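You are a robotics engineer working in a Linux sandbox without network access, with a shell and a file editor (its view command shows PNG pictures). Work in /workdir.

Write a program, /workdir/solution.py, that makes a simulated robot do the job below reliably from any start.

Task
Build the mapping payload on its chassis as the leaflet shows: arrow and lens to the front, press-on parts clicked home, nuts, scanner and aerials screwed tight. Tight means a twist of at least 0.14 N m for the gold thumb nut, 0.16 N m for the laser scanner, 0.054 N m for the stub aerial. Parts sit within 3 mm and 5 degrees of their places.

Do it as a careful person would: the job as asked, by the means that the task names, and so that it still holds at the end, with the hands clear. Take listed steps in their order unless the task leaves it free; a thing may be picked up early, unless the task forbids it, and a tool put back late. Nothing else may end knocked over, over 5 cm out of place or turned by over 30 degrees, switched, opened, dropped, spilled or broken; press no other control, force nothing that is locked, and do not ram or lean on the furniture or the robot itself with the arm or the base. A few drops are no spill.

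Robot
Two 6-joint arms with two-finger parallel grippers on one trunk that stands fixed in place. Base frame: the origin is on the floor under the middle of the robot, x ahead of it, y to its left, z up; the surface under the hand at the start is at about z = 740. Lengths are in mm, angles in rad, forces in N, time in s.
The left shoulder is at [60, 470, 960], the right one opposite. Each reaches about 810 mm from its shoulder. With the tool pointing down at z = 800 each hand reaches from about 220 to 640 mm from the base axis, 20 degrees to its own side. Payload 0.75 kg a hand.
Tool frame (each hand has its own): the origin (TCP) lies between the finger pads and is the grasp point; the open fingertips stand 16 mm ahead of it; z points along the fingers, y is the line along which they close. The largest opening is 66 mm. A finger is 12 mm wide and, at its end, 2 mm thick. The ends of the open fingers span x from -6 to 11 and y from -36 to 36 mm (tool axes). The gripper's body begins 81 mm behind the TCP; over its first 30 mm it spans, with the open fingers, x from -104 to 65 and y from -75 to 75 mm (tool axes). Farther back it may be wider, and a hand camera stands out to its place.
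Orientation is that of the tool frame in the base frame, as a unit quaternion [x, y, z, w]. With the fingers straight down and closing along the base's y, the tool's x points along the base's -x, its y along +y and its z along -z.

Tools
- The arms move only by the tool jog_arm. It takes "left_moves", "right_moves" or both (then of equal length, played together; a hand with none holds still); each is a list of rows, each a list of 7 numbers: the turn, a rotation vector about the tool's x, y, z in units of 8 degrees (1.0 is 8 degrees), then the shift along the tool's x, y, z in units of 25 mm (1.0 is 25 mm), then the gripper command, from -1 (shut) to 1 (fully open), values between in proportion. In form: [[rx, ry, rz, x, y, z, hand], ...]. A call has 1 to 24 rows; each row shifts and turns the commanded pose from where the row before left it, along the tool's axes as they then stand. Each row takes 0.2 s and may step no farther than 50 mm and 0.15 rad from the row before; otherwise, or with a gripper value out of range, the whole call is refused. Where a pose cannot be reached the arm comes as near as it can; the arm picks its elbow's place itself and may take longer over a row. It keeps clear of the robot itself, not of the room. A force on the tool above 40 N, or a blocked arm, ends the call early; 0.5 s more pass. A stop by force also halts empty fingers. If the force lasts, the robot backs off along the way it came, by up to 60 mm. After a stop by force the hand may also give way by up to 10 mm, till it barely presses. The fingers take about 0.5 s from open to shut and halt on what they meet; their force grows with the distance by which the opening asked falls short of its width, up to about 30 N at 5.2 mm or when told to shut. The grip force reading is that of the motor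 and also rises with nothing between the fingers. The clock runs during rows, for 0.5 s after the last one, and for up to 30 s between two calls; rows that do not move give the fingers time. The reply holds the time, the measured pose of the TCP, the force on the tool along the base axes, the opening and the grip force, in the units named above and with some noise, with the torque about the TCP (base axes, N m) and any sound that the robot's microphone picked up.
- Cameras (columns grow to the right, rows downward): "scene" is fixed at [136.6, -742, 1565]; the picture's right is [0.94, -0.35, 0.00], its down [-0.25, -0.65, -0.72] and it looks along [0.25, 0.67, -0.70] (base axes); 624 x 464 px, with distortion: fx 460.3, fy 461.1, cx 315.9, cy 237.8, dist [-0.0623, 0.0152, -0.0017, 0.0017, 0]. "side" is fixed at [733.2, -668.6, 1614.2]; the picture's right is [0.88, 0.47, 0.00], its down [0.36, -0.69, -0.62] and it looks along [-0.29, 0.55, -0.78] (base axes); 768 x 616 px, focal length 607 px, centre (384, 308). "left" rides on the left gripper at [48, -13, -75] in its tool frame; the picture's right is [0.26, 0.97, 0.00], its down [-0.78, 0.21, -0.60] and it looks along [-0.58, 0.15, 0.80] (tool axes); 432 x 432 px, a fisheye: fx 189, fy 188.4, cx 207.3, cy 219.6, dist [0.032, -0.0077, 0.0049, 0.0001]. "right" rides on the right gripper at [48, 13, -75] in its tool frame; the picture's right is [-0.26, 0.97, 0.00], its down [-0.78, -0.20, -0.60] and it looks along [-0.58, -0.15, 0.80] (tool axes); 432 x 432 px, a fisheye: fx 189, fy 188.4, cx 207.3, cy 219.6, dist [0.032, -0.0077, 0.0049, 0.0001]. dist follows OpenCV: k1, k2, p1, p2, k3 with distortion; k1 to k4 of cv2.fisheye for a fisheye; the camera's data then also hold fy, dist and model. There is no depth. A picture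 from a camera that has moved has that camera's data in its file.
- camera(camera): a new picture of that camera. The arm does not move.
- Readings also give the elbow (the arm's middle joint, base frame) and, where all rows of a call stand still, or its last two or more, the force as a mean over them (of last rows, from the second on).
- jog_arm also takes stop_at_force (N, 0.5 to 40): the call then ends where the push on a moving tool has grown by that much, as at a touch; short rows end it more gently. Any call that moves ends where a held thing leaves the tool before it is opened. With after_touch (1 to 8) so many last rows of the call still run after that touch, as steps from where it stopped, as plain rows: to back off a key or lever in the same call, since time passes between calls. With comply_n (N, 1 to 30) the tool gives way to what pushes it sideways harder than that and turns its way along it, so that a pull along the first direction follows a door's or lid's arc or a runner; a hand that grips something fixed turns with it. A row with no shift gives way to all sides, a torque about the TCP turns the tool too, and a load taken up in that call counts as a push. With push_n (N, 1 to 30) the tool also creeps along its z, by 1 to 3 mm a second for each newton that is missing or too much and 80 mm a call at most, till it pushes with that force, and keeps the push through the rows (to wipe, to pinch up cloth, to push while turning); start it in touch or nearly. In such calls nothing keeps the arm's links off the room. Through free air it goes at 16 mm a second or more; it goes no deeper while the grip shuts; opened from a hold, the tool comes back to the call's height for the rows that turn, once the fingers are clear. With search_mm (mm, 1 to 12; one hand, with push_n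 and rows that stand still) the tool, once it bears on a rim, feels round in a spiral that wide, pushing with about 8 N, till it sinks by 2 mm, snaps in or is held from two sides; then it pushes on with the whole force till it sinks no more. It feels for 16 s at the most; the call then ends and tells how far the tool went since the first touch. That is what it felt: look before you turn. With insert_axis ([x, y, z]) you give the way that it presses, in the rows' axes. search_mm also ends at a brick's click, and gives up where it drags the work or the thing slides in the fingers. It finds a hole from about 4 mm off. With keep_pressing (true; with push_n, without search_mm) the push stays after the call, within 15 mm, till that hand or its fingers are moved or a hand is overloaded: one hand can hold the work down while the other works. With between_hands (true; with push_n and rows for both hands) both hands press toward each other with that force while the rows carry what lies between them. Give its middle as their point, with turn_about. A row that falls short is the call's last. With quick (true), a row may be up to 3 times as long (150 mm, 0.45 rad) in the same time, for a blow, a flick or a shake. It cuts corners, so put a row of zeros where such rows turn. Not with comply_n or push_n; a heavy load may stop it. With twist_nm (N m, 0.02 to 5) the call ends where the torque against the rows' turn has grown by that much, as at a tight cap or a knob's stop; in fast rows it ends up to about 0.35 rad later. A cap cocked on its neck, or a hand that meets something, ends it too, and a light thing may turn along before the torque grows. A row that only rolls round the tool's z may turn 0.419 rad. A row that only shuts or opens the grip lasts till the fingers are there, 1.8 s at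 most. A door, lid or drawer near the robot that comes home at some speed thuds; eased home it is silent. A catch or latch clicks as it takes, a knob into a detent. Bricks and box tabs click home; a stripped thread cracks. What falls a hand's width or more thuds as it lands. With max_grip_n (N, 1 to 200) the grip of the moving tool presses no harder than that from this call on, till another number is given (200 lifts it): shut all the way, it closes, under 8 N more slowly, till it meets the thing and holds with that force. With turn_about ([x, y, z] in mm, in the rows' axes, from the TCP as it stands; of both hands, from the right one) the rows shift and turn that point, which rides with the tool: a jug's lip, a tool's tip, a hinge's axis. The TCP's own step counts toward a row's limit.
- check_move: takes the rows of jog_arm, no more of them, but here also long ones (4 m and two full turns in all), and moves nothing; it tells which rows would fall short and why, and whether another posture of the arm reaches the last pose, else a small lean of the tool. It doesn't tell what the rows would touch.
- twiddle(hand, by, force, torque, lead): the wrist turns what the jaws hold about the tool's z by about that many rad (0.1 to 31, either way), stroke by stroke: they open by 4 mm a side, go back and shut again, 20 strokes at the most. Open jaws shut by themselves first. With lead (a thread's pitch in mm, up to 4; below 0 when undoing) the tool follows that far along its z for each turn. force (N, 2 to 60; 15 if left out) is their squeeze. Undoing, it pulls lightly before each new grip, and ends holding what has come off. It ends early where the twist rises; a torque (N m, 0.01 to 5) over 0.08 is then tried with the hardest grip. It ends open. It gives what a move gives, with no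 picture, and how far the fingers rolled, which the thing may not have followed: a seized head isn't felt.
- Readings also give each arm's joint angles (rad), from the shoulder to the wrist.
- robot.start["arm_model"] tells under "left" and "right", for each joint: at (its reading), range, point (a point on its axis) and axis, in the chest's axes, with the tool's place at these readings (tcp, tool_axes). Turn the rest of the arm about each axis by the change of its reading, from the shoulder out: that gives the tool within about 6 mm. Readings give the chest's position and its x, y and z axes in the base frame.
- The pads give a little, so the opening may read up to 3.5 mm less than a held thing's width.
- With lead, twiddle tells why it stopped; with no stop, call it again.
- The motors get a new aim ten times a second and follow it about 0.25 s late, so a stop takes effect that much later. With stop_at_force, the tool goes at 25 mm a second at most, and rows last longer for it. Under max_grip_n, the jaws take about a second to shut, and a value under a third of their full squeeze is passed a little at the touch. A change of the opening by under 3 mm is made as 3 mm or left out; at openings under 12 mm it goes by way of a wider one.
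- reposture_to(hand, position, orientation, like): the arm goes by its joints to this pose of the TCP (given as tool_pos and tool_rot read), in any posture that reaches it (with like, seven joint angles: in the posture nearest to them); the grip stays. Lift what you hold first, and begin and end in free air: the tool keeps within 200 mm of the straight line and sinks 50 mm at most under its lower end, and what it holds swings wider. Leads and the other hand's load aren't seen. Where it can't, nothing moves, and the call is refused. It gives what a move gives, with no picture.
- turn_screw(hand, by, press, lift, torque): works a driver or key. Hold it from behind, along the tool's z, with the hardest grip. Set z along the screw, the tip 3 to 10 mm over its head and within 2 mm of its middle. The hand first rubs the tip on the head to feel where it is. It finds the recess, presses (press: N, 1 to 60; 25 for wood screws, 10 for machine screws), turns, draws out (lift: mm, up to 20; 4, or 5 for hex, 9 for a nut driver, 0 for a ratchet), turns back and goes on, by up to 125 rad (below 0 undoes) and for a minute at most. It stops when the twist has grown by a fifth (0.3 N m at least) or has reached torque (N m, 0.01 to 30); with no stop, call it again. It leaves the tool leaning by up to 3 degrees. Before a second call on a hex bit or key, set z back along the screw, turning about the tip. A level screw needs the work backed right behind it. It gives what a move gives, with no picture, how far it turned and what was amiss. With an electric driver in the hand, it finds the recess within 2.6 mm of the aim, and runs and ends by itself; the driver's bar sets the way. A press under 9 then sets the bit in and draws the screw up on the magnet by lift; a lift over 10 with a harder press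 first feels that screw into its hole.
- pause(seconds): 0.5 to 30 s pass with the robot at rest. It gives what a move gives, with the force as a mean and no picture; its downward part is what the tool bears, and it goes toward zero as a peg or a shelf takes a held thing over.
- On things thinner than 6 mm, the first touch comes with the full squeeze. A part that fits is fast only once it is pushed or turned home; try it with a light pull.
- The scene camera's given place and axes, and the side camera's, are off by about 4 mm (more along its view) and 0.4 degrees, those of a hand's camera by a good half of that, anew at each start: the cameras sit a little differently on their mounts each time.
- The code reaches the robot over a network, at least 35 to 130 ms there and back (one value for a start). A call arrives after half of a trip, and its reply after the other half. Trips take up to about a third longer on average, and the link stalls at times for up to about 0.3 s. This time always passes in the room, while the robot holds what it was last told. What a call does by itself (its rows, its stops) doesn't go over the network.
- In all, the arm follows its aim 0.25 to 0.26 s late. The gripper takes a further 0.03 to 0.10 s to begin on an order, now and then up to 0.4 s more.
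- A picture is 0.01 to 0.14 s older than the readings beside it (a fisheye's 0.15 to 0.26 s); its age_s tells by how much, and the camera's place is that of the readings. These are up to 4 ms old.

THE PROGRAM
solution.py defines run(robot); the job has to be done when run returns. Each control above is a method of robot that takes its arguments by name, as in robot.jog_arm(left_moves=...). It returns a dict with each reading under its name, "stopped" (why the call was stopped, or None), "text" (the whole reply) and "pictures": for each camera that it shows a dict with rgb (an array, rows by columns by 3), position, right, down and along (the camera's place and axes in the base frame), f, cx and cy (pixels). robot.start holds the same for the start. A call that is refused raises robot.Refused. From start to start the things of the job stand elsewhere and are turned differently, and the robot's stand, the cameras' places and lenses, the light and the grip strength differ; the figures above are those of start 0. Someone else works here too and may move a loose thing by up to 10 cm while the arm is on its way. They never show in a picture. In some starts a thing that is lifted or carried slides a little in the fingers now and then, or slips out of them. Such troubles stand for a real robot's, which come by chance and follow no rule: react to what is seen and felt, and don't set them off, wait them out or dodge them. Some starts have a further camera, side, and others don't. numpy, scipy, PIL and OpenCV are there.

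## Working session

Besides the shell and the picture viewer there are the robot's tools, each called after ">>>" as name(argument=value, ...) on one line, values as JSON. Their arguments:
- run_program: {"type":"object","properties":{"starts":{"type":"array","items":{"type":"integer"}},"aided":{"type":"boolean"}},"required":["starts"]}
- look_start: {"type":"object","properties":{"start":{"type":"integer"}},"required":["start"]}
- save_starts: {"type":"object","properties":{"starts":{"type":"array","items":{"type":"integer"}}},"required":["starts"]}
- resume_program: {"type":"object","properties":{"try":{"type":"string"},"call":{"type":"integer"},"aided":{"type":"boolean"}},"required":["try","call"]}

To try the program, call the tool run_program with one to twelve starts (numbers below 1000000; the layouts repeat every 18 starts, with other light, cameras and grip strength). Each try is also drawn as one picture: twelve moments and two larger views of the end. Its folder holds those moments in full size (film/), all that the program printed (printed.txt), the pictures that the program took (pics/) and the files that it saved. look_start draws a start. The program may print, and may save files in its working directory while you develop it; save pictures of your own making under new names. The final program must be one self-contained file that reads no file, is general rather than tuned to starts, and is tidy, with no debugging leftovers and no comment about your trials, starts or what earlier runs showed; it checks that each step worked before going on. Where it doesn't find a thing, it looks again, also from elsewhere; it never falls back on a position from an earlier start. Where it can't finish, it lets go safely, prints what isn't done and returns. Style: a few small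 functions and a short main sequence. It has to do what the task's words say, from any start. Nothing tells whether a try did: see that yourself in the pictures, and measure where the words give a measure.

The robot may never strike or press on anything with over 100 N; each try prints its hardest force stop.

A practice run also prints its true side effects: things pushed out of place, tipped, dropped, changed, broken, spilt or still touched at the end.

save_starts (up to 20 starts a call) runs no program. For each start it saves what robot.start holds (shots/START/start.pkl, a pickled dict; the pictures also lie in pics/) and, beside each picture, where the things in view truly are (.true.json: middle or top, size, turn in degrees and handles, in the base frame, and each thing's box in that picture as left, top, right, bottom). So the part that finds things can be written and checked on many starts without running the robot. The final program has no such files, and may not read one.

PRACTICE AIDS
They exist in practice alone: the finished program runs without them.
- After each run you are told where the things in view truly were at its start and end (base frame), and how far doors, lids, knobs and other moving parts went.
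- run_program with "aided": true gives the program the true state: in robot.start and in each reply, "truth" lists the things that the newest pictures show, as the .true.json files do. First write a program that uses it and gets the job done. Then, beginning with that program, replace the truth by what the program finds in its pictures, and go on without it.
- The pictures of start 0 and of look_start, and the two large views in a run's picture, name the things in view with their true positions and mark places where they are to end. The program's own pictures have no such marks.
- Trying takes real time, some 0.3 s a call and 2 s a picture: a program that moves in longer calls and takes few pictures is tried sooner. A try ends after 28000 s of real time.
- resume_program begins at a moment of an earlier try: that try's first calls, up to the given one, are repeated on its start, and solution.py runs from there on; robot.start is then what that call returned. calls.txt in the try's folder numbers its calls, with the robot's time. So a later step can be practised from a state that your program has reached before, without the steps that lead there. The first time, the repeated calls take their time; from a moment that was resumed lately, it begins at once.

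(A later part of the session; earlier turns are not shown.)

```bash
cd /workdir; cat src/a_geometry.py src/b_parts.py
```

```text
import collections
import contextlib
import functools
import itertools

import cv2
import numpy as np
from scipy.spatial import ConvexHull, cKDTree
from scipy.spatial.transform import Rotation

cv2.setNumThreads(1)

# ----------------------------------------------------------------------------
# Rigid motions: poses are 4 x 4 matrices in mm, small motions are (shift, turn)
# ----------------------------------------------------------------------------

UP = np.array([0.0, 0.0, 1.0])
TABLE_Z = 740.0


def shift(x=0.0, y=0.0, z=0.0):
    pose = np.eye(4)
    pose[:3, 3] = x, y, z
    return pose


def turn(axis, degrees):
    i, j = {"x": (1, 2), "y": (2, 0), "z": (0, 1)}[axis]
    pose = np.eye(4)
    pose[i, i] = pose[j, j] = np.cos(np.radians(degrees))
    pose[j, i] = np.sin(np.radians(degrees))
    pose[i, j] = -pose[j, i]
    return pose


def inverse(pose):
    out = np.eye(4)
    out[:3, :3] = pose[:3, :3].T
    out[:3, 3] = -pose[:3, 3] @ pose[:3, :3]
    return out


def carry(pose, points):
    return np.asarray(points) @ pose[:3, :3].T + pose[:3, 3]


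def motion(step):
    pose = shift(*step[:3])
    pose[:3, :3] = cv2.Rodrigues(np.array(step[3:], float))[0]
    return pose


def nudged(pose, step):
    """The pose shifted, and turned about its own origin, along the base axes."""
    out = motion(step)
    out[:3, :3] = out[:3, :3] @ pose[:3, :3]
    out[:3, 3] += pose[:3, 3]
    return out


def difference(start, end):
    """The step that nudges start into end."""
    spin = Rotation.from_matrix(end[:3, :3] @ start[:3, :3].T).as_rotvec()
    return np.r_[end[:3, 3] - start[:3, 3], spin]


def norm(vectors):
    return np.linalg.norm(vectors, axis=-1)


def unit(vectors):
    return vectors / (norm(vectors)[..., None] + 1e-12)


def heading(vector):
    return np.degrees(np.arctan2(vector[1], vector[0]))


def wrapped(degrees, period=360.0):
    return (degrees + period / 2) % period - period / 2


# ----------------------------------------------------------------------------
# Shapes: every thing is a union of convex solids
# ----------------------------------------------------------------------------

class Solid:
    """The convex hull of some points, with a paint (red, green, blue, gloss)."""

    def __init__(self, points, paint):
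        self.points, self.paint = np.array(points, float), np.array(paint, float)
        hull = ConvexHull(self.points)
        _, first, face = np.unique(hull.equations.round(4) + 0.0, axis=0, return_index=True, return_inverse=True)
        self.planes = hull.equations[first]
        i, k = np.nonzero(face[:, None] < face[hull.neighbors])
        self.edges = np.stack([hull.simplices[i, (k + 1) % 3], hull.simplices[i, (k + 2) % 3]], 1)
        self.sides = hull.equations[np.stack([i, hull.neighbors[i, k]], 1), :3]
        self.centre = (self.points.min(0) + self.points.max(0)) / 2
        self.radius = norm(self.points - self.centre).max()

    def at(self, pose):
        return Solid(carry(pose, self.points), self.paint)


def span(size):
    return size if isinstance(size, tuple) else (-size / 2, size / 2)


def box(x, y, z, paint):
    """Each measure is a (from, to) pair, or a length about zero."""
    return Solid(list(itertools.product(span(x), span(y), span(z))), paint)


def ring(radius, count, x=0.0, y=0.0):
    angles = np.arange(count) * 2 * np.pi / count
    return np.c_[x + radius * np.cos(angles), y + radius * np.sin(angles)]


def lathe(profile, paint, x=0.0, y=0.0, count=20):
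    """A solid of revolution about z from (radius, height) pairs."""
    return Solid([(*p, z) for radius, z in profile for p in ring(radius, count, x, y)], paint)


def rod(diameter, z, paint, x=0.0, y=0.0, count=16):
    return lathe([(diameter / 2, z[0]), (diameter / 2, z[1])], paint, x, y, count)


def ball(diameter, z, paint):
    angles = np.radians(np.arange(-80, 81, 20))
    return lathe([(0.503 * diameter * np.cos(a), z + 0.503 * diameter * np.sin(a)) for a in angles], paint)


def mark(outline, z, paint):
    """A flat convex figure printed on a level face."""
    return Solid([(*p, z + 0.05) for p in outline] + [(*np.mean(outline, 0), z - 0.5)], paint)


def oblong(x, y):
    return list(itertools.product(span(x), span(y)))


class Shape:
    def __init__(self, *groups):
        self.solids = [s for group in groups for s in (group if isinstance(group, list) else [group])]
        self.points = np.vstack([s.points for s in self.solids])
        starts = np.cumsum([0] + [len(s.points) for s in self.solids])
        self.edges = np.vstack([s.edges + start for s, start in zip(self.solids, starts)])
        self.sides = np.vstack([s.sides for s in self.solids])
        self.owner = np.concatenate([[i] * len(s.edges) for i, s in enumerate(self.solids)])
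        self.sharp = (self.sides[:, 0] * self.sides[:, 1]).sum(1) < 0.77
        self.centres = np.array([s.centre for s in self.solids])
        self.radii = np.array([s.radius for s in self.solids])
        self.paints = np.array([s.paint for s in self.solids])
        self.low, self.high = self.points.min(0), self.points.max(0)
        self.centre = (self.low + self.high) / 2
        self.radius = norm(self.points - self.centre).max()

    def distance(self, points):
        """About how far each point lies outside the shape; below zero inside."""
        found = np.full(len(points), 50.0)
        near = norm(points[:, None] - self.centres) < self.radii + 15
        for i in np.flatnonzero(near.any(0)):
            planes = self.solids[i].planes
            found[near[:, i]] = np.minimum(found[near[:, i]], (points[near[:, i]] @ planes[:, :3].T + planes[:, 3]).max(1))
        return found

    def skin(self):
        """Points a few mm apart along the edges."""
        a, b = self.points[self.edges[:, 0]], self.points[self.edges[:, 1]]
        points = np.vstack([np.linspace(p, q, int(norm(p - q) / 3) + 2) for p, q in zip(a, b)])
        outermost = np.argsort(-norm(points - self.centre))
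        return points[outermost[np.unique((points[outermost] / 2.5).round(), axis=0, return_index=True)[1]]]

    def cast(self, eye, rays):
        """For each ray from eye: the distance to the first face, its solid and its normal."""
        depth, solid, normal = np.full(len(rays), np.inf), np.full(len(rays), -1), np.zeros((len(rays), 3))
        offsets = self.centres - eye
        reach = (offsets ** 2).sum(1) - self.radii ** 2
        passes = rays @ offsets.T > np.where(reach > 0, np.sqrt(np.abs(reach)), -np.inf)
        for i in np.flatnonzero(passes.any(0)):
            chosen, planes = np.flatnonzero(passes[:, i]), self.solids[i].planes
            rate = rays[chosen] @ planes[:, :3].T + 1e-12
            cross = -(planes[:, :3] @ eye + planes[:, 3]) / rate
            entries = np.where(rate < 0, cross, -np.inf)
            face, entry = entries.argmax(1), entries.max(1)
            hit = (entry > 0) & (entry < np.where(rate > 0, cross, np.inf).min(1)) & (entry < depth[chosen])
            chosen = chosen[hit]
            depth[chosen], solid[chosen], normal[chosen] = entry[hit], i, planes[face[hit], :3]
        return depth, solid, normal

    def outline(self, eye, spacing):
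        """Points on the creases and rims that face eye, spacing rad apart: their edges and places on them."""
        a, b = self.points[self.edges[:, 0]], self.points[self.edges[:, 1]]
        facing = np.einsum("ijk,ik->ij", self.sides, eye - a) > 0
        shown = np.flatnonzero((facing[:, 0] != facing[:, 1]) | (facing[:, 0] & self.sharp))
        lengths = norm(unit(a[shown] - eye) - unit(b[shown] - eye)) / spacing
        ends = np.cumsum(lengths)
        ticks = np.arange(0.5, ends[-1])
        index = np.searchsorted(ends, ticks)
        return shown[index], (ends[index] - ticks) / lengths[index]


# ----------------------------------------------------------------------------
# The things of the job. A part's frame lies in the middle of its underside and
# is square to the chassis once the part is built in; the front is -x.
# ----------------------------------------------------------------------------

TABLE, ANYTHING = (150, 185, 160, 0.2), (120, 120, 120, 1.0)
GREY, STEEL, BLACK, HOLE = (112, 115, 110, 0.35), (150, 152, 150, 0.6), (42, 45, 42, 0.4), (25, 25, 22, 0.5)
WHITE, GOLD, YELLOW, BEIGE = (215, 222, 210, 0.2), (150, 132, 62, 0.6), (190, 165, 80, 0.3), (200, 200, 165, 0.25)
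RED, WINE, ORANGE, WOOD = (170, 62, 58, 0.4), (100, 22, 20, 0.4), (200, 132, 90, 0.35), (132, 114, 69, 0.25)
PEARL, PRINT = (188, 192, 182, 0.25), (205, 208, 196, 0.7)
BLUE, NAVY, LAMINATE, SLATE = (52, 88, 165, 0.25), (55, 68, 80, 0.3), (48, 72, 55, 0.4), (80, 84, 81, 0.35)

PLATE_Z = 26.0
DAMPER_PINS = [(x, y) for y in (96, -96) for x in (19, -19)]
POSTS = [(-56, 112, 34), (-56, -112, 62)]
AERIAL_STUDS = [(58, 62), (58, -62)]
DECK_STUDS = (56, -56)


def pocket(x, y, size, lengths, z, wall, paint):
    """Four walls round an opening of the given size."""
    sides = [box((size[0] / 2, size[0] / 2 + wall), lengths[1], z, paint).at(turn("z", a)) for a in (0, 180)]
    ends = [box(lengths[0], (size[1] / 2, size[1] / 2 + wall), z, paint).at(turn("z", a)) for a in (0, 180)]
    return [solid.at(shift(x, y)) for solid in sides + ends]


def chassis_shape():
    fittings = (
        [rod(4.4, (0, 5.8), STEEL, x, y, 10) for x, y in DAMPER_PINS]
        + [rod(d, z, GOLD, x, y, 12) for x, y in AERIAL_STUDS for d, z in ((11.7, (0, 3.7)), (6, (3.7, 11)))]
        + [rod(7.5, (0, height), BLACK, x, y, 12) for x, y, height in POSTS]
        + [rod(3, (height, height + 4.5), STEEL, x, y, 8) for x, y, height in POSTS]
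        + pocket(-54, 0, (12.8, 34.8), (12.8, 34.8), (0, 11.7), 3.1, RED)
        + [box((-68, 69), 243.4, (-3.5, 0), GREY)])
    return Shape([solid.at(shift(z=PLATE_Z)) for solid in fittings], box((-80, 79), 269.4, (0, 8), STEEL))


def deck_shape():
    return Shape(
        box(58, 212, (0, 3), STEEL), [rod(4.6, (3, 61.6), STEEL, 0, y, 10) for y in DECK_STUDS],
        pocket(0, 0, (46, 71.2), (31.8, 21), (3, 7.6), 2.8, BLACK), mark(oblong((14, 19), 50), 3, YELLOW),
        pocket(0, 79, (23, 20.8), (17.9, 16.5), (3, 7.5), 2.5, ORANGE),
        pocket(0, -78, (25, 23), (19.8, 17.9), (3, 7.5), 2.5, WHITE),
        [mark(ring(3.9, 12, x, y), 3, ANYTHING) for x, y in DAMPER_PINS])


def board_shape():
    return Shape(
        box(45, 70, (0, 6.4), LAMINATE), box(23.8, 23.8, (6.4, 9.3), WHITE),
        [box(28, (y - 5, y + 5), (6.4, 9.3), BLACK) for y in (26, -26)], [rod(3.1, (9.3, 16), STEEL, 0, y, 8) for y in (26, -26)],
        [mark(oblong((x - 2, x + 2), (y - 3, y + 3)), 7.7, BEIGE) for x in (18, -18) for y in (-30, -10, 10, 30)])


def sink_shape():
    tabs = [box((20.4, 22.8), (y - 3, y + 3), (2.4, 17.3), WINE).at(turn("z", a)) for y in (15, -15) for a in (0, 90, 180, 270)]
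    return Shape(box(45.6, 62, (0, 2.4), WINE), box(39.3, 39.5, (2.4, 13.3), WINE), tabs,
                 [mark(ring(2.2, 10, 0, y), 2.4, ANYTHING) for y in (26, -26)])


def camera_shape():
    forward = shift(-12, 0, 18) @ turn("y", -90)
    return Shape(box(23.6, 21, (0, 29.6), WHITE), [rod(d, z, BLACK).at(forward) for d, z in ((17, (0, 9)), (18.3, (9, 16.1)))])


def sensor_shape():
    arrow = [mark([(-8.4, 0), (0.2, 6), (0.2, -6)], 19.5, WHITE), mark(oblong((0.2, 7.4), 4.4), 19.5, WHITE)]
    return Shape(box(21.5, 19.6, (0, 19.5), ORANGE), arrow)


def bridge_shape():
    return Shape(box(47.8, 132, (42.2, 45.5), NAVY), rod(9.4, (45.5, 53), STEEL),
                 [rod(14.3, (0, 42.2), NAVY, 0, y) for y in DECK_STUDS], [mark(ring(2.9, 10, 0, y), 45.5, HOLE) for y in DECK_STUDS])


def leaflet_shape():
    lean = turn("y", 29)
    shape = Shape(box((0, 3), 420, (2, 312), PRINT).at(lean), box((0, 190), 420, (0, 2), PRINT))
    shape.skin = np.vstack([shape.skin, carry(lean, list(itertools.product([0], range(-210, 211, 14), range(0, 312, 14))))])
    return shape


SHAPES = {
    "leaflet": leaflet_shape(), "rack": Shape(box(32, 195, (0, 8), WOOD)),
    "cradle": Shape(box(42, 130, (0, 4), WOOD), [box(66, (y - 5, y + 5), (0, 12), WOOD) for y in (70, -70)]),
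    "chassis": chassis_shape(), "deck": deck_shape(), "board": board_shape(), "heat sink": sink_shape(),
    "camera": camera_shape(), "motion sensor": sensor_shape(), "bridge": bridge_shape(),
    "damper": Shape(rod(13.4, (0, 3.2), BLUE), ball(16, 8, BLUE), rod(13.4, (12.7, 16), BLUE), rod(6.5, (16, 21.2), BLUE, count=12),
                    mark(ring(2.5, 10), 0, HOLE).at(turn("x", 180))),
    "fan": Shape(box(39.6, 39.6, (0, 9.8), BLACK), mark(ring(6.8, 16), 10.3, WHITE)),
    "nut": Shape(rod(20, (3.1, 12.3), GOLD, count=24), rod(11, (0, 3.1), GOLD), mark(ring(2.6, 10), 12.3, HOLE)),
    "scanner": Shape(rod(56, (0, 18.3), STEEL, count=36), rod(51.4, (18.3, 41.4), HOLE, count=36),
                     lathe([(27.4, 41.4), (27.4, 48.1), (24.9, 51)], SLATE, count=36)),
    "marker": Shape(ball(18, 12, PEARL), rod(9, (0, 4.5), BLACK)),
    "drive": Shape(box(11, 33.6, (0, 43.7), RED), mark(oblong((21.3, 36.7), 27.5), 5.5, WHITE).at(turn("y", -90))),
    "aerial": Shape(rod(13.5, (0, 9.2), GOLD, count=12), lathe([(6.65, 9.2), (6.65, 38.6), (5.2, 41)], BLACK, count=12),
                    lathe([(5.2, 41), (4.15, 75.4), (2.6, 77)], BLACK, count=12)),
}


@functools.lru_cache(None)
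def squashed_damper(gap):
    return Shape([solid.at(np.diag([1, min((gap + 1.3) / 16, 1), 1, 1])) for solid in SHAPES["damper"].solids])


# The turn about z after which a part looks the same again; 0 for round ones.
SYMMETRY = {"damper": 0, "nut": 0, "scanner": 0, "marker": 0, "aerial": 0, "fan": 90, "board": 180, "heat sink": 180, "bridge": 180,
            "rack": 180, "cradle": 180}

# Parts that come lying on their side: their pose over a spot of the table.
LYING = {
    "damper": shift(-8, 0, 8) @ turn("y", 90),
    "camera": shift(0, -15, 11) @ turn("x", -90),
    "drive": shift(-22, 0, 6) @ turn("y", 90),
}

# The hand, in its tool frame.
TIP, PAD = np.array([4.0, 0.0, 16.0]), np.array([4.0, 0.0, 11.0])
MOUNT = {side: shift(47.65, 12.6 * sign, -74.65) for side, sign in (("left", -1), ("right", 1))}
MOUNT["left"][:3, :3] = Rotation.from_matrix([[0.2562, -0.7755, -0.577], [0.9666, 0.2055, 0.153], [0, -0.597, 0.8023]]).as_matrix()
MOUNT["right"][:3, :3] = MOUNT["left"][:3, :3] * [[-1, 1, 1], [1, -1, -1], [-1, 1, 1]]


def finger_piece(outline, y):
    """A piece of a finger from its outline in x and z; the finger tapers toward its tip."""
    return Solid([(x, np.sign(y) * (abs(y) + np.interp(z, (-55, -38.2, 16), face)), z) for x, z in outline
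                  for face in ((6.7, 5, -0.34), (24.4, 22.4, 0.8))], BLACK)


@functools.lru_cache(None)
def fingers_shape(gap):
    """The fingers as a camera sees them."""
    knuckle = [(21.9 + 6.9 * np.cos(a), -50.3 + 6.9 * np.sin(a)) for a in np.radians(np.arange(-90, 46, 22.5))]
    outlines = [
        [(-0.4, 16), (9.2, 16), (2.2, 1.2), (-11, -38.2), (-20.6, -38.2)],
        [(-11, -38.2), (-20.6, -38.2), (-26.9, -55.2), (-16.7, -55.2)],
        [(-0.4, 16), (9.2, 16), (20.2, -38.2), (10, -38.2), (2.2, 1.2)],
        [(20.2, -38.2), (10, -38.2), (14.2, -46.2)] + knuckle,
        oblong((-17.3, 22.1), (-79.6, -55.2))]
    return Shape([finger_piece(outline, y) for outline in outlines for y in (gap / 2 + 1e-3, -gap / 2 - 1e-3)],
                 box((-25, 17.4), 150, (-98, -76.2), BLACK))


@functools.lru_cache(None)
def hand_shape(side, gap):
    """All the room that a hand takes up."""
    outlines = [[(-1, 16), (9.5, 16), (20.5, -38.2), (-21, -38.2)], [(20.5, -38.2), (-21, -38.2), (30, -50), (-28, -55), (25, -76), (-20, -76)]]
    camera = [(20, -84), (20, -98), (38, -76), (56, -68), (68, -82), (52, -97)]
    bracket = [(-104, -97), (-112, -124), (-70, -142), (-30, -132), (-30, -110)]
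    return Shape([finger_piece(outline, y) for outline in outlines for y in (gap / 2 + 1e-3, -gap / 2 - 1e-3)],
                 box((-24, 24), 152, (-100, -74), BLACK), rod(80, (-225, -128), BLACK, count=8),
                 Solid([(x, MOUNT[side][1, 3] + y, z) for x, z in camera for y in (-12, 12)], BLACK),
                 Solid([(x, y, z) for x, z in bracket for y in (-23, 23)], BLACK))
```

```bash
cd /workdir; cat src/c_camera.py src/d_arm.py
```

```text
# ----------------------------------------------------------------------------
# Pictures, and how the edges of known shapes are found in them
# ----------------------------------------------------------------------------

class Picture:
    def __init__(self, data):
        self.pose = shift(*data["position"])
        self.pose[:3, :3] = Rotation.from_matrix(np.c_[data["right"], data["down"], data["along"]]).as_matrix()
        self.focal = np.array([data["f"], data.get("fy", data["f"])], float)
        self.middle = np.array([data["cx"], data["cy"]], float)
        self.dist = np.array(data.get("dist", [0] * 5), float)
        self.fisheye = data.get("model") == "fisheye"
        self.rgb = self.balanced(np.asarray(data["rgb"], np.float32))
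        self.smooth = cv2.GaussianBlur(self.rgb, (0, 0), 0.6)

    def slopes(self):
        """The colour steps of broad edges, to the right and downward."""
        return np.gradient(5.5 * cv2.GaussianBlur(self.rgb, (0, 0), 2), axis=(1, 0))

    @staticmethod
    def balanced(rgb):
        """The picture scaled so that the table has its usual green."""
        coarse = cv2.resize(rgb, None, fx=0.25, fy=0.25, interpolation=cv2.INTER_AREA).reshape(-1, 3)
        coarse = coarse[coarse[:, 1] > 50]
        green = (2 * coarse[:, 1] - coarse[:, 0] - coarse[:, 2]) / coarse[:, 1] if len(coarse) else np.zeros(0)
        if len(green) < 50 or np.percentile(green, 97) < 0.08:
            return rgb
        table = np.median(coarse[green > 0.7 * np.percentile(green, 97)], 0)
        return rgb * (np.array(TABLE[:3]) / table).astype(np.float32)

    def project(self, points):
        """Pixels of points given in the base frame."""
        x, y, z = np.moveaxis((points - self.pose[:3, 3]) @ self.pose[:3, :3], -1, 0)
        if self.fisheye:
            radius = np.hypot(x, y) + 1e-9
            angle = np.arctan2(radius, z)
            scale = angle * np.polyval([*self.dist[::-1], 1], angle ** 2) / radius
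            return np.stack([x * scale, y * scale], -1) * self.focal + self.middle
        z = np.maximum(z, 0.5 * np.hypot(x, y) + 1e-6)
        return self.distorted(x / z, y / z) * self.focal + self.middle

    def distorted(self, x, y):
        k1, k2, p1, p2, k3 = self.dist
        r2 = x * x + y * y
        gain = np.polyval([k3, k2, k1, 1], r2)
        return np.stack([x * gain + 2 * p1 * x * y + p2 * (r2 + 2 * x * x),
                         y * gain + 2 * p2 * x * y + p1 * (r2 + 2 * y * y)], -1)

    def rays(self, pixels):
        """Unit directions of pixels in the base frame."""
        seen = (np.asarray(pixels, float) - self.middle) / self.focal
        if self.fisheye:
            radius = angle = norm(seen) + 1e-9
            for _ in range(6):
                angle = radius / np.polyval([*self.dist[::-1], 1], angle ** 2)
            local = np.concatenate([seen * (np.sin(angle) / radius)[..., None], np.cos(angle)[..., None]], -1)
        else:
            ideal = seen.copy()
            for _ in range(6):
                ideal += seen - self.distorted(ideal[..., 0], ideal[..., 1])
            local = unit(np.concatenate([ideal, np.ones_like(ideal[..., :1])], -1))
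        return local @ self.pose[:3, :3].T

    def shows(self, pixels, margin=3):
        size = np.array(self.rgb.shape[1::-1]) - 1
        inside = ((pixels > margin) & (pixels < size - margin)).all(-1)
        return inside & (norm(pixels - self.middle) < 216 - margin) if self.fisheye else inside

    def colours(self, pixels, image=None):
        """Colours at pixels given as an array of rows by columns by 2."""
        image = self.smooth if image is None else image
        return cv2.remap(image, pixels.astype(np.float32), None, cv2.INTER_LINEAR, borderMode=cv2.BORDER_REPLICATE)


def cast(scene, eye, rays):
    """What rays meet among (shape, pose) pairs: distance, index in scene (-1: table), solid, normal, paint."""
    depth, thing, solid = np.full(len(rays), np.inf), np.full(len(rays), -1), np.full(len(rays), -1)
    normal, paint = np.tile(UP, (len(rays), 1)), np.tile(np.array(TABLE, float), (len(rays), 1))
    spot = eye + rays * ((TABLE_Z - eye[2]) / np.minimum(rays[:, 2:], -1e-3))
    paint[(spot[:, 0] > 900) | (spot[:, 0] < 190) | (np.abs(spot[:, 1]) > 630)] = ANYTHING
    for i, (shape, pose) in enumerate(scene):
        offset = carry(pose, shape.centre) - eye
        reach = offset @ offset - shape.radius ** 2
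        chosen = np.flatnonzero(rays @ offset > (np.sqrt(reach) if reach > 0 else -np.inf))
        if len(chosen):
            found, index, face = shape.cast(carry(inverse(pose), eye), rays[chosen] @ pose[:3, :3])
            hit = found < depth[chosen]
            chosen = chosen[hit]
            depth[chosen], thing[chosen], solid[chosen] = found[hit], i, index[hit]
            normal[chosen], paint[chosen] = face[hit] @ pose[:3, :3].T, shape.paints[index[hit]]
    return depth, thing, solid, normal, paint


def lit(paint, normal):
    """The colour that a paint takes on a face under light from above."""
    return paint[..., :3] * (0.68 + 0.32 * normal[..., 2:])


class Edges:
    """The edges that one thing of a scene should show in a picture."""

    def __init__(self, picture, scene, index, most=350):
        shape, pose = scene[index]
        self.picture, eye, pixel = picture, picture.pose[:3, 3], 1 / picture.focal[0]
        edge, along = shape.outline(carry(inverse(pose), eye), 1.5 * pixel)
        a, b = shape.points[shape.edges[edge, 0]], shape.points[shape.edges[edge, 1]]
        self.edge, self.along, self.points, self.tangents = edge, along, a + (b - a) * along[:, None], unit(b - a)
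        self.keep(picture.shows(picture.project(carry(pose, self.points))))
        self.keep(thinned(len(self.points), 3 * most))
        sight = carry(pose, self.points) - eye
        across = unit(np.cross(self.tangents @ pose[:3, :3].T, sight)) * 0.35 * pixel
        rays = unit(np.vstack([unit(sight) + across, unit(sight) - across]))
        depth, thing, solid, normal, paint = (x.reshape(2, -1, *x.shape[1:]) for x in cast(scene, eye, rays))
        slack = 2 + 4 * pixel * norm(sight)
        own = (thing == index) & (solid == shape.owner[self.edge]) & (np.abs(depth - norm(sight)) < slack)
        alike = (paint[0] == paint[1]).all(1) & ((normal[0] * normal[1]).sum(1) > 0.85)
        self.sides = lit(paint, normal).swapaxes(0, 1)
        self.gloss = paint[..., 3].T * np.where(thing >= 0, 1.3 - 0.3 * normal[..., 2], 1).T
        self.keep(own.any(0) & (depth > norm(sight) - slack).all(0) & ~alike)
        self.keep(thinned(len(self.points), most))

    def keep(self, chosen):
        for name, value in vars(self).items():
            if isinstance(value, np.ndarray):
                setattr(self, name, value[chosen])

    def placed(self, pose):
        """Base points, pixels, normals in the picture, and pixels across the edge for each mm of shift."""
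        points, eye = carry(pose, self.points), self.picture.pose[:3, 3]
        tangents = self.tangents @ pose[:3, :3].T
        across = unit(np.cross(tangents, points - eye))
        pixels, ahead, aside = self.picture.project(points + 0.1 * np.stack([0 * across, tangents, across]))
        normals = unit((ahead - pixels)[:, ::-1] * [1, -1])
        gain = ((aside - pixels) * normals).sum(1, keepdims=True) * 10
        return points, pixels, normals * np.sign(gain), across * np.abs(gain)

    def likeness(self, steps):
        """How well colour steps (points by anything by 3) suit the paints on the two sides, from 0 to 1."""
        spread = self.sides * self.gloss[..., None]
        expected = self.sides[:, 0] - self.sides[:, 1]
        floor = 6 + 0.1 * norm(expected) + 60 * (self.gloss.max(1) >= 1)
        metric = np.linalg.inv(spread.swapaxes(1, 2) @ spread + floor[:, None, None] ** 2 * np.eye(3))
        pull = metric @ expected[..., None]
        square, mixed = ((steps @ metric) * steps).sum(-1), (steps @ pull)[..., 0]
        scale = np.clip(mixed / (square + 1e-9), 0.8, 2.5)
        misfit = scale ** 2 * square - 2 * scale * mixed + (expected * pull[..., 0]).sum(1, keepdims=True)
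        power = (steps ** 2).sum(-1)
        return power / (power + 20 ** 2) / (1 + misfit / 5) ** 2

    def search(self, pixels, normals, reach):
        """Up to four edges of the picture near each point: their offsets in pixels and their likeness."""
        offsets = np.arange(-reach - 1, reach + 1.1, 0.5)
        line = pixels[:, None] + offsets[:, None] * normals[:, None]
        aside = 0.8 * normals[:, None, ::-1] * [1, -1]
        profile = sum(self.picture.colours(line + k * aside) for k in (-1, 0, 1)) / 3
        steps = 3 * (profile[:, 2:] - profile[:, :-2])
        size = norm(steps)
        before, here, after = size[:, :-2], size[:, 1:-1], size[:, 2:]
        weight = self.likeness(steps[:, 1:-1]) * ((here > before) & (here >= after))
        place = offsets[2:-2] + 0.25 * (after - before) / np.maximum(2 * here - before - after, 1e-3)
        best = np.argsort(-weight / (1 + (offsets[2:-2] / reach) ** 2), 1)[:, :4]
        weight = np.take_along_axis(weight, best, 1)
        return np.where(weight > 0, np.take_along_axis(place, best, 1), 0), weight


def thinned(count, most):
    return np.linspace(0, count - 1, min(count, most)).astype(int)


def matched(places, weights, expected, width):
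    """The likeliest offset of each edge point and the trust in it, given a spread of width pixels."""
    odds = weights * np.exp(-0.5 * ((places - expected[:, None]) / width) ** 2)
    total = odds.sum(1)
    return (odds * places).sum(1) / (total + 1e-12), total / (total + 0.25)


# ----------------------------------------------------------------------------
# The arms: six joints each, counted the same way on both sides
# ----------------------------------------------------------------------------

SHOULDER = {"left": np.array([60.0, 470.0, 960.0]), "right": np.array([60.0, -470.0, 960.0])}
UPPER_ARM, FOREARM, HAND = np.array([59.5, 0.0, 300.0]), 300.0, 199.8
LINKS = [(0, 0, 0), (0, 0, 0), UPPER_ARM, (0, 0, FOREARM), (0, 0, 0), (0, 0, 0)]
AXES = "zyyzyz"
MASSES = [(1, 0.79, (20, 0, 206)), (2, 0.73, (0, 0, 187)), (5, 0.87, (-9, 0, 105))]
LOWEST = np.array([-2.0, -1.2, 0.42, -2.4, 0.2, -2.9])
HIGHEST = np.array([2.0, 1.17, 2.9, 2.4, 2.0, 2.9])
STIFFNESS = np.array([145.0, 160.0, 340.0, 55.0, 100.0, 10.0])


def frames(side, joints):
    """The frames of the six joints, then that of the tool."""
    out = [shift(*SHOULDER[side])]
    for link, axis, angle in zip(LINKS, AXES, np.degrees(joints)):
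        out.append(out[-1] @ shift(*link) @ turn(axis, angle))
    return out[1:] + [out[-1] @ shift(z=HAND)]


def tool_pose(side, joints):
    return frames(side, joints)[-1]


def jacobian(side, joints, point):
    """The shift of a point on the tool, and its turn, for each joint's turn."""
    chain = frames(side, joints)
    axes = np.array([frame[:3, "xyz".index(axis)] for frame, axis in zip(chain, AXES)])
    return np.c_[np.cross(axes, point - np.array(chain)[:6, :3, 3]), axes].T


def weight_torques(side, joints):
    chain = frames(side, joints)
    return sum(-9.81e-3 * mass * jacobian(side, joints, carry(chain[link], centre))[2] * (np.arange(6) <= link)
               for link, mass, centre in MASSES)


def solve(side, poses):
    """The joints, elbow up, for any number of tool poses; the arm is straight where it falls short."""
    x, y, z = np.moveaxis(poses[..., :3, 3] - HAND * poses[..., :3, 2] - SHOULDER[side], -1, 0)
    upper, crook = norm(UPPER_ARM), np.arctan2(UPPER_ARM[0], UPPER_ARM[2])
    bend = np.arccos(np.clip((x * x + y * y + z * z - upper ** 2 - FOREARM ** 2) / (2 * upper * FOREARM), -1, 1))
    waist = np.arctan2(y, x)
    rise = np.arctan2(np.hypot(x, y), z) - np.arctan2(FOREARM * np.sin(bend), upper + FOREARM * np.cos(bend))
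    forearm = Rotation.from_euler("ZY", np.stack([waist, rise + bend], -1).reshape(-1, 2)).as_matrix()
    wrist = forearm.reshape(*x.shape, 3, 3).swapaxes(-1, -2) @ poses[..., :3, :3]
    return np.stack([waist, rise - crook, bend + crook, np.arctan2(wrist[..., 1, 2], wrist[..., 0, 2]),
                     np.arccos(np.clip(wrist[..., 2, 2], -1, 1)), np.arctan2(wrist[..., 2, 1], -wrist[..., 2, 0])], -1)


def leeway(joints):
    """How far the joints are from the nearest limit."""
    return np.minimum(joints - LOWEST, HIGHEST - joints).min(-1)


def eased(count):
    """Fractions of a way, step by step, that gather speed at first and lose it at the end."""
    speeds = np.minimum(np.sin(np.pi * (np.arange(count) + 0.5) / count) * max(1, count / 10), 1)
    return np.cumsum(speeds) / speeds.sum()


class Setback(Exception):
    """A step did not go as meant; the part has to be found and tried anew."""


class Arm:
    """An arm as its motors read it. Its soft joints trail their aim; the lag is learnt and aimed off."""

    def __init__(self, robot, side):
        self.robot, self.side, self.clicks, self.opening = robot, side, 0, 66.0
        self.signs = np.array([1, 1, 1, 1, 1, 1] if side == "right" else [-1, 1, 1, -1, 1, -1])
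        self.read(robot.start)
        self.lag = np.c_[[0, 2, 0, 0, 0, 0], [2.8, 9, 6.5, 5, 4, 6]] / 1000
        self.lag_doubt = np.tile(np.diag([0.003, 0.002]) ** 2, (6, 1, 1))
        self.anchor()

    def read(self, reply):
        steps = np.delete(reply[f"{self.side}_joint angles"], 2) * self.signs
        tool = tool_pose(self.side, steps)
        slope = jacobian(self.side, steps, tool[:3, 3])[:3]
        miss = np.array(reply[f"{self.side}_tool_pos"]) - tool[:3, 3]
        self.joints = steps + slope.T @ np.linalg.solve(slope @ slope.T + 150 ** 2 * np.eye(3), miss)
        self.gap, self.stopped = reply[f"{self.side}_finger_gap"], reply.get("stopped")
        self.force = np.array(reply.get(f"{self.side}_mean force", reply[f"{self.side}_force"]))
        self.torque = np.array(reply[f"{self.side}_ft_torque"])
        self.listen(reply)

    def listen(self, reply):
        """Counts the parts that snap home, less those that pop out."""
        heard = str(reply.get("heard"))
        self.clicks += heard.count("snap") - heard.count("pop")

    def anchor(self):
        """Tells the arm outright to stay where it is; the rows only ever change its aim by steps."""
        self.goal, self.way = self.joints.copy(), np.zeros(6)
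        self.aim = self.aimed(self.joints, self.way)
        pose = tool_pose(self.side, self.aim)
        with contextlib.suppress(self.robot.Refused):
            self.read(self.robot.reposture_to(
                hand=self.side, position=pose[:3, 3].tolist(), orientation=Rotation.from_matrix(pose[:3, :3]).as_quat().tolist(),
                like=np.insert(self.aim * self.signs, 2, 0).tolist()))

    def send(self, aims, **options):
        """Aims the joints at each of aims in turn, a row each or more where the step is long."""
        rows, pose = [], tool_pose(self.side, self.aim)
        for aim in aims:
            whole = difference(pose, tool_pose(self.side, aim))
            count = int(max(norm(whole[:3]) / 45, norm(whole[3:]) / 0.142, np.abs(aim - self.aim).max() / 0.2)) + 1
            for joints in np.linspace(self.aim, aim, count + 1)[1:]:
                onward = tool_pose(self.side, joints)
                step = difference(np.eye(4), inverse(pose) @ onward)
                step /= max(1, norm(step[:3]) / 49.9, norm(step[3:]) / 0.1499)
                rows.append([*(step[3:] / np.radians(8)).tolist(), *(step[:3] / 25).tolist(), float(self.opening / 33 - 1)])
                pose = pose @ motion(step)
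            self.aim = np.array(aim)
        for first in range(0, len(rows), 24):
            self.read(self.robot.jog_arm(**{f"{self.side}_moves": rows[first:first + 24]}, **options))
            if self.stopped:
                self.aim, self.goal = self.joints.copy(), self.joints.copy()
                break

    def sag(self, joints, way):
        """The part of the lag that grows with the weight on each joint."""
        give = weight_torques(self.side, joints) / STIFFNESS
        return 0.47 * give - way * np.abs(give) * [0, 0.2, 0, 0, 0, 0]

    def aimed(self, joints, way):
        """The aim that brings the joints to rest there, each coming the given way."""
        return joints - self.sag(joints, way) - self.lag[:, 0] + self.lag[:, 1] * way

    def lead(self, points, rest=0, push=None):
        """Leads the joints through points, a row each. Without a push, which bends them, the way must be free."""
        start, aims = self.joints, []
        for before, point in zip([start, *points], points):
            self.way = np.where(np.abs(point - before) > 1e-4, np.sign(point - before), self.way)
            aims.append(self.aimed(point, self.way) + (0 if push is None else push))
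        self.goal = points[-1]
        self.send(aims + aims[-1:] * rest)
        if push is None and (self.stopped or np.abs(self.aim - self.joints).max() > 0.1):
            raise Setback(f"the {self.side} arm was held up")
        if push is None:
            self.learn(start)

    def follow(self, path, pace, rest=1, push=None):
        """Leads the joints along a path, easing in and out."""
        path = np.array([self.joints, *path])
        lengths = np.r_[0, np.cumsum(np.abs(np.diff(path, axis=0) * [1.5, 1.5, 1.2, 0.7, 0.8, 0.6]).max(1) + 1e-9)]
        marks = lengths[-1] * eased(int(lengths[-1] / pace) + 2)
        self.lead(np.stack([np.interp(marks, lengths, column) for column in path.T], 1), rest, push)

    def learn(self, start):
        """Updates each joint's middle lag and its friction from where it came to rest."""
        misses = self.joints - self.aim - self.sag(self.joints, self.way)
        for j, way in enumerate(self.way):
            doubt, slope = self.lag_doubt[j], np.array([1, -way])
            doubt += np.diag([0.004, 0.0015]) ** 2 * min(1.5 * np.abs(self.joints - start).max() + 0.04, 1.0)
            if abs(self.joints[j] - start[j]) > 0.001:
                gain = doubt @ slope / (slope @ doubt @ slope + 0.002 ** 2)
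                self.lag[j] += gain * np.clip(misses[j] - self.lag[j] @ slope, -0.015, 0.015)
                doubt -= np.outer(gain, slope @ doubt)

    def grip(self, opening, **options):
        self.opening = float(np.clip(opening, 0, 66))
        self.send([self.aim] * 2, **options)
```

```bash
cd /workdir; cat src/e_world.py
```

```text
# ----------------------------------------------------------------------------
# What the robot believes: one Kalman filter over the arms' errors and all poses
# ----------------------------------------------------------------------------

OFFSETS, GIVE, STRAY, CAMERA = slice(0, 6), slice(6, 12), slice(12, 18), slice(18, 24)
STRAY_SPREAD = np.array([0.001, 0.0012, 0.0015, 0.003, 0.003, 0.003])
ARM_SPREAD = np.r_[[0.015, 0.015, 0.02, 0.04, 0.035, 0.04], [0, 0.001, 0.002, 0.008, 0.008, 0], STRAY_SPREAD, [2.2] * 3, [0.004] * 3]
CHANCE = np.random.default_rng(1).normal(size=(1500, 6))


def spread(across, height, tilt, yaw):
    """The covariance of a pose from its errors in mm and degrees."""
    return np.diag([across, across, height, *np.radians([tilt, tilt, yaw])]) ** 2


def both(rotation):
    return np.kron(np.eye(2), rotation[:3, :3])


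def lever(arm):
    """Carries a small motion from one point of a body to another, arm away."""
    out = np.eye(6)
    out[:3, 3:] = np.cross(np.eye(3), arm).T
    return out


class Thing:
    """Something on the table, or in a hand; then its place is kept in the tool frame."""

    def __init__(self, kind, shape, pose, slot):
        self.kind, self.form, self.place, self.slot = kind, shape, pose, slot
        self.holder, self.lost, self.setbacks = None, False, 0

    @property
    def shape(self):
        return squashed_damper(max(round(self.holder.gap), 9)) if self.holder and self.kind == "damper" else self.form

    @property
    def pose(self):
        return self.holder.pose @ self.place if self.holder else self.place

    @property
    def centre(self):
        return carry(self.pose, self.shape.centre)


class Hand(Arm):
    """An arm with what the pictures have shown of its errors."""

    def __init__(self, robot, side, slot):
        self.slot, self.errors, self.load = slot, np.zeros(24), None
        super().__init__(robot, side)
        self.seen_at = self.joints.copy()

    def error(self, joints):
        return self.errors[OFFSETS] + self.errors[GIVE] * weight_torques(self.side, joints) + self.errors[STRAY]

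    def read(self, reply):
        super().read(reply)
        self.known = None

    def send(self, aims, **options):
        gap = self.gap
        super().send(aims, **options)
        if self.load and self.gap < min(1.5, gap / 2):
            thing = self.load
            thing.place, thing.holder, thing.lost, self.load = thing.pose, None, True, None
            raise Setback(f"the {thing.kind} slipped out of the fingers")

    @property
    def true_joints(self):
        return self.joints + self.error(self.joints)

    @property
    def pose(self):
        if self.known is None:
            self.known = tool_pose(self.side, self.true_joints)
        return self.known

    def joints_for(self, pose):
        joints = solve(self.side, pose)
        return joints - self.error(joints)


def located(picture, scene, index, doubt):
    """Fits a thing of the scene to the picture within its doubt: pose, quality, and the weighted edge equations."""
    shape, guess = scene[index]
    edges = Edges(picture, scene, index, 120)
    if len(edges.points) < 10:
        return guess, 0.0, None, None
    points, _, normals, gain = edges.placed(guess)
    slope = np.c_[gain, np.cross(points - guess[:3, 3], gain)]
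    blur = np.sqrt(((slope @ doubt) * slope).sum(1).mean())
    starts = [guess]
    if blur > 2:
        steps = CHANCE[:int(min(40 * blur ** 2, 1500))] @ np.linalg.cholesky(doubt).T
        moved = points[:, None] + steps[:, :3] + np.cross(steps[:, 3:], (points - guess[:3, 3])[:, None])
        pixels = picture.project(moved)
        rises = sum(picture.colours(pixels, image) * normals[:, None, k:k + 1] for k, image in enumerate(picture.slopes))
        starts += [nudged(guess, steps[k]) for k in np.argsort(-edges.likeness(rises).mean(0))[:3]]
    fits = [settled(picture, scene, index, start, doubt, blur > 1) for start in starts]
    return max(fits, key=lambda fit: fit[1])


def settled(picture, scene, index, pose, doubt, wide):
    shape, guess = scene[index]
    pull, scene = np.linalg.inv(doubt), list(scene)
    for reach, widths in [(6, (3, 2, 1.4)), (3, (1.4, 1, 0.7)), (2, (0.7, 0.6))][0 if wide else 1:]:
        scene[index] = shape, pose
        edges = Edges(picture, scene, index, int(np.clip(6 * shape.radius, 150, 450)))
        if len(edges.points) < 10:
            return pose, 0.0, None, None
        points, pixels, normals, gain = edges.placed(pose)
        places, weights = edges.search(pixels, normals, reach)
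        slope, step = np.c_[gain, np.cross(points - pose[:3, 3], gain)], np.zeros(6)
        for width in np.repeat(widths, 2):
            offsets, trust = matched(places, weights, slope @ step, width)
            weight = trust / (width ** 2 + (0.25 * norm(gain)) ** 2) / 3
            firm = (slope.T * weight) @ slope
            step = np.linalg.solve(firm + pull, (slope.T * weight) @ offsets + pull @ difference(pose, guess))
        pose = nudged(pose, step)
    return pose, trust.mean(), firm, (slope.T * weight) @ (offsets - slope @ step)


class World:
    def __init__(self, robot):
        self.robot, self.things, self.built, self.chassis, self.table = robot, [], [], None, None
        self.hands = [Hand(robot, side, slice(24 * i, 24 * i + 24)) for i, side in enumerate(SHOULDER)]
        self.doubt = np.diag(np.tile(ARM_SPREAD, 2) ** 2 + 1e-14)
        self.whims = np.random.default_rng(2)

    def add(self, kind, pose, doubt, shape=None):
        size = len(self.doubt)
        thing = Thing(kind, shape or SHAPES[kind], pose, slice(size, size + 6))
        self.doubt = np.pad(self.doubt, (0, 6))
        self.things.append(thing)
        self.reset(thing, pose, doubt)
        return thing

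    def reset(self, thing, pose, doubt, holder=None):
        """Starts anew with a thing at this pose in the base frame, on its own or held."""
        frame = inverse(holder.pose) if holder else np.eye(4)
        thing.place, thing.holder, thing.lost = frame @ pose, holder, False
        self.doubt[thing.slot], self.doubt[:, thing.slot] = 0, 0
        self.doubt[thing.slot, thing.slot] = both(frame) @ doubt @ both(frame).T

    def attach(self, thing, base, seat, doubt):
        """Fixes a thing at its seat on another, so that what is seen of one tells of both."""
        self.reset(thing, base.pose @ seat, doubt)
        link = lever(thing.pose[:3, 3] - base.pose[:3, 3])
        shared = link @ self.doubt[base.slot]
        self.doubt[thing.slot] += shared
        self.doubt[:, thing.slot] += shared.T
        self.doubt[thing.slot, thing.slot] += shared[:, base.slot] @ link.T

    def loosen(self, thing, slide, swivel):
        """Allows for a held part having slid (mm) and swivelled (degrees) between the pads."""
        link = lever(thing.place[:3, 3] - PAD)
        self.doubt[thing.slot, thing.slot] += link @ np.diag([slide, 0.1 * slide, slide, *np.radians(swivel * np.array([0.25, 1, 0.25]))]) ** 2 @ link.T

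    def between(self, thing, base):
        """The covariance of a thing's pose as against another's."""
        slope = self.thing_slope(thing) - lever(thing.pose[:3, 3] - base.pose[:3, 3]) @ self.thing_slope(base)
        return slope @ self.doubt @ slope.T

    def hand_slope(self, hand, point):
        """How a point that rides on a hand moves with the filter's state."""
        slope = np.zeros((6, len(self.doubt)))
        joints = jacobian(hand.side, hand.true_joints, point)
        slope[:, hand.slot][:, :18] = np.c_[joints, joints * weight_torques(hand.side, hand.joints), joints]
        return slope

    def thing_slope(self, thing):
        slope = self.hand_slope(thing.holder, thing.pose[:3, 3]) if thing.holder else np.zeros((6, len(self.doubt)))
        slope[:, thing.slot] = both(thing.holder.pose) if thing.holder else np.eye(6)
        return slope

    def camera_slope(self, hand, point):
        slope = self.hand_slope(hand, point)
        slope[:, hand.slot][:, CAMERA] = lever(point - self.camera_pose(hand)[:3, 3]) @ both(hand.pose)
        return slope

    @staticmethod
    def camera_pose(hand):
        return hand.pose @ nudged(MOUNT[hand.side], hand.errors[CAMERA])

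    def forget_stray(self):
        """The play in the joints is drawn anew as they move."""
        for hand in self.hands:
            kept = np.exp(-np.abs(hand.joints - hand.seen_at).max() / 0.3 - 0.01)
            slots = np.arange(len(self.doubt))[hand.slot][STRAY]
            self.doubt[slots] *= kept
            self.doubt[:, slots] *= kept
            self.doubt[slots, slots] += (1 - kept ** 2) * STRAY_SPREAD ** 2
            hand.errors[STRAY] *= kept
            hand.seen_at, hand.known = hand.joints.copy(), None

    def shoot(self, hand):
        reply = self.robot.camera(camera=hand.side)
        picture = Picture(reply["pictures"][hand.side])
        hand.listen(reply)
        hand.joints = solve(hand.side, picture.pose @ inverse(MOUNT[hand.side]))
        self.forget_stray()
        picture.hand, picture.pose = hand, self.camera_pose(hand)
        picture.moment = [(each.joints.copy(), each.gap) for each in self.hands]
        return picture

    @contextlib.contextmanager
    def recalled(self, picture):
        """For a while, the hands are thought to be where they were when a picture was taken."""
        def place(moment):
            for hand, (joints, gap) in zip(self.hands, moment):
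                hand.joints, hand.gap = joints, gap
            self.forget_stray()

        now = [(hand.joints, hand.gap) for hand in self.hands]
        place(picture.moment)
        picture.pose = self.camera_pose(picture.hand)
        yield
        place(now)

    @property
    def clicks(self):
        """The parts that have snapped home since the step began, less those that popped out."""
        return sum(hand.clicks for hand in self.hands)

    @property
    def known(self):
        return [thing for thing in self.things if not thing.lost]

    def scene(self, hand):
        """The things that are known, then the looking hand's fingers, then the other hand."""
        other = self.hands[hand is self.hands[0]]
        return ([(thing.shape, thing.pose) for thing in self.known]
                + [(fingers_shape(round(hand.gap * 2) / 2), hand.pose), (hand_shape(other.side, round(other.gap)), other.pose)])

    def fit(self, picture, thing, start=None, learn=True):
        """Finds a thing (None: the fingers) near where it is believed to be, or near start, and learns from it. Returns the quality."""
        hand, scene = picture.hand, self.scene(picture.hand)
        picture.pose = self.camera_pose(hand)
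        index = self.known.index(thing) if thing else len(scene) - 2
        shape, pose = scene[index]
        slope = (self.thing_slope(thing) if thing else self.hand_slope(hand, pose[:3, 3])) - self.camera_slope(hand, pose[:3, 3])
        sight = carry(pose, shape.centre) - picture.pose[:3, 3]
        floor = spread(0.12, 0.12, 9 / shape.radius, 7 / shape.radius)
        floor[:3, :3] += np.outer(sight, sight) * ((0.1 + 0.001 * norm(sight)) / shape.radius) ** 2
        if start is None:
            found = located(picture, scene, index, slope @ self.doubt @ slope.T + floor)
        else:
            scene[index] = shape, start
            found = located(picture, scene, index, spread(7, 7, 2.5, 3))
        fitted, quality, firm, rest = found
        if not learn or quality < (0.18 if thing and thing.holder else 0.3):
            return quality
        sizes, axes = np.linalg.eigh(firm + 1e-6 * np.eye(6))
        root = (axes * np.sqrt(sizes)).T
        self.update(root @ slope, root @ difference(pose, fitted) + axes.T @ rest / np.sqrt(sizes), np.eye(6) + root @ floor @ root.T)
        return quality

    def fit_load(self, picture, thing):
        """Fits a held part, far from its last place in the fingers if it suits the picture better there."""
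        self.loosen(thing, 0.8, 2)
        kept, near = self.doubt.copy(), self.fit(picture, thing, learn=False)
        self.loosen(thing, 4, 12)
        far = self.fit(picture, thing, learn=False)
        note(self, "load", near, far)
        if far < near + 0.06:
            self.doubt = kept
        return self.fit(picture, thing)

    def update(self, slope, miss, noise):
        """A Kalman step; a measure far from what was expected counts for less."""
        expected = slope @ self.doubt @ slope.T
        self.surprise = miss @ np.linalg.solve(expected + noise, miss)
        gain = np.linalg.solve(expected + noise * max(1, self.surprise / 12), slope @ self.doubt).T
        change = gain @ miss
        self.doubt -= gain @ slope @ self.doubt
        self.doubt = (self.doubt + self.doubt.T) / 2
        for hand in self.hands:
            hand.errors += change[hand.slot]
            hand.known = None
        for thing in self.things:
            thing.place = nudged(thing.place, change[thing.slot])
```

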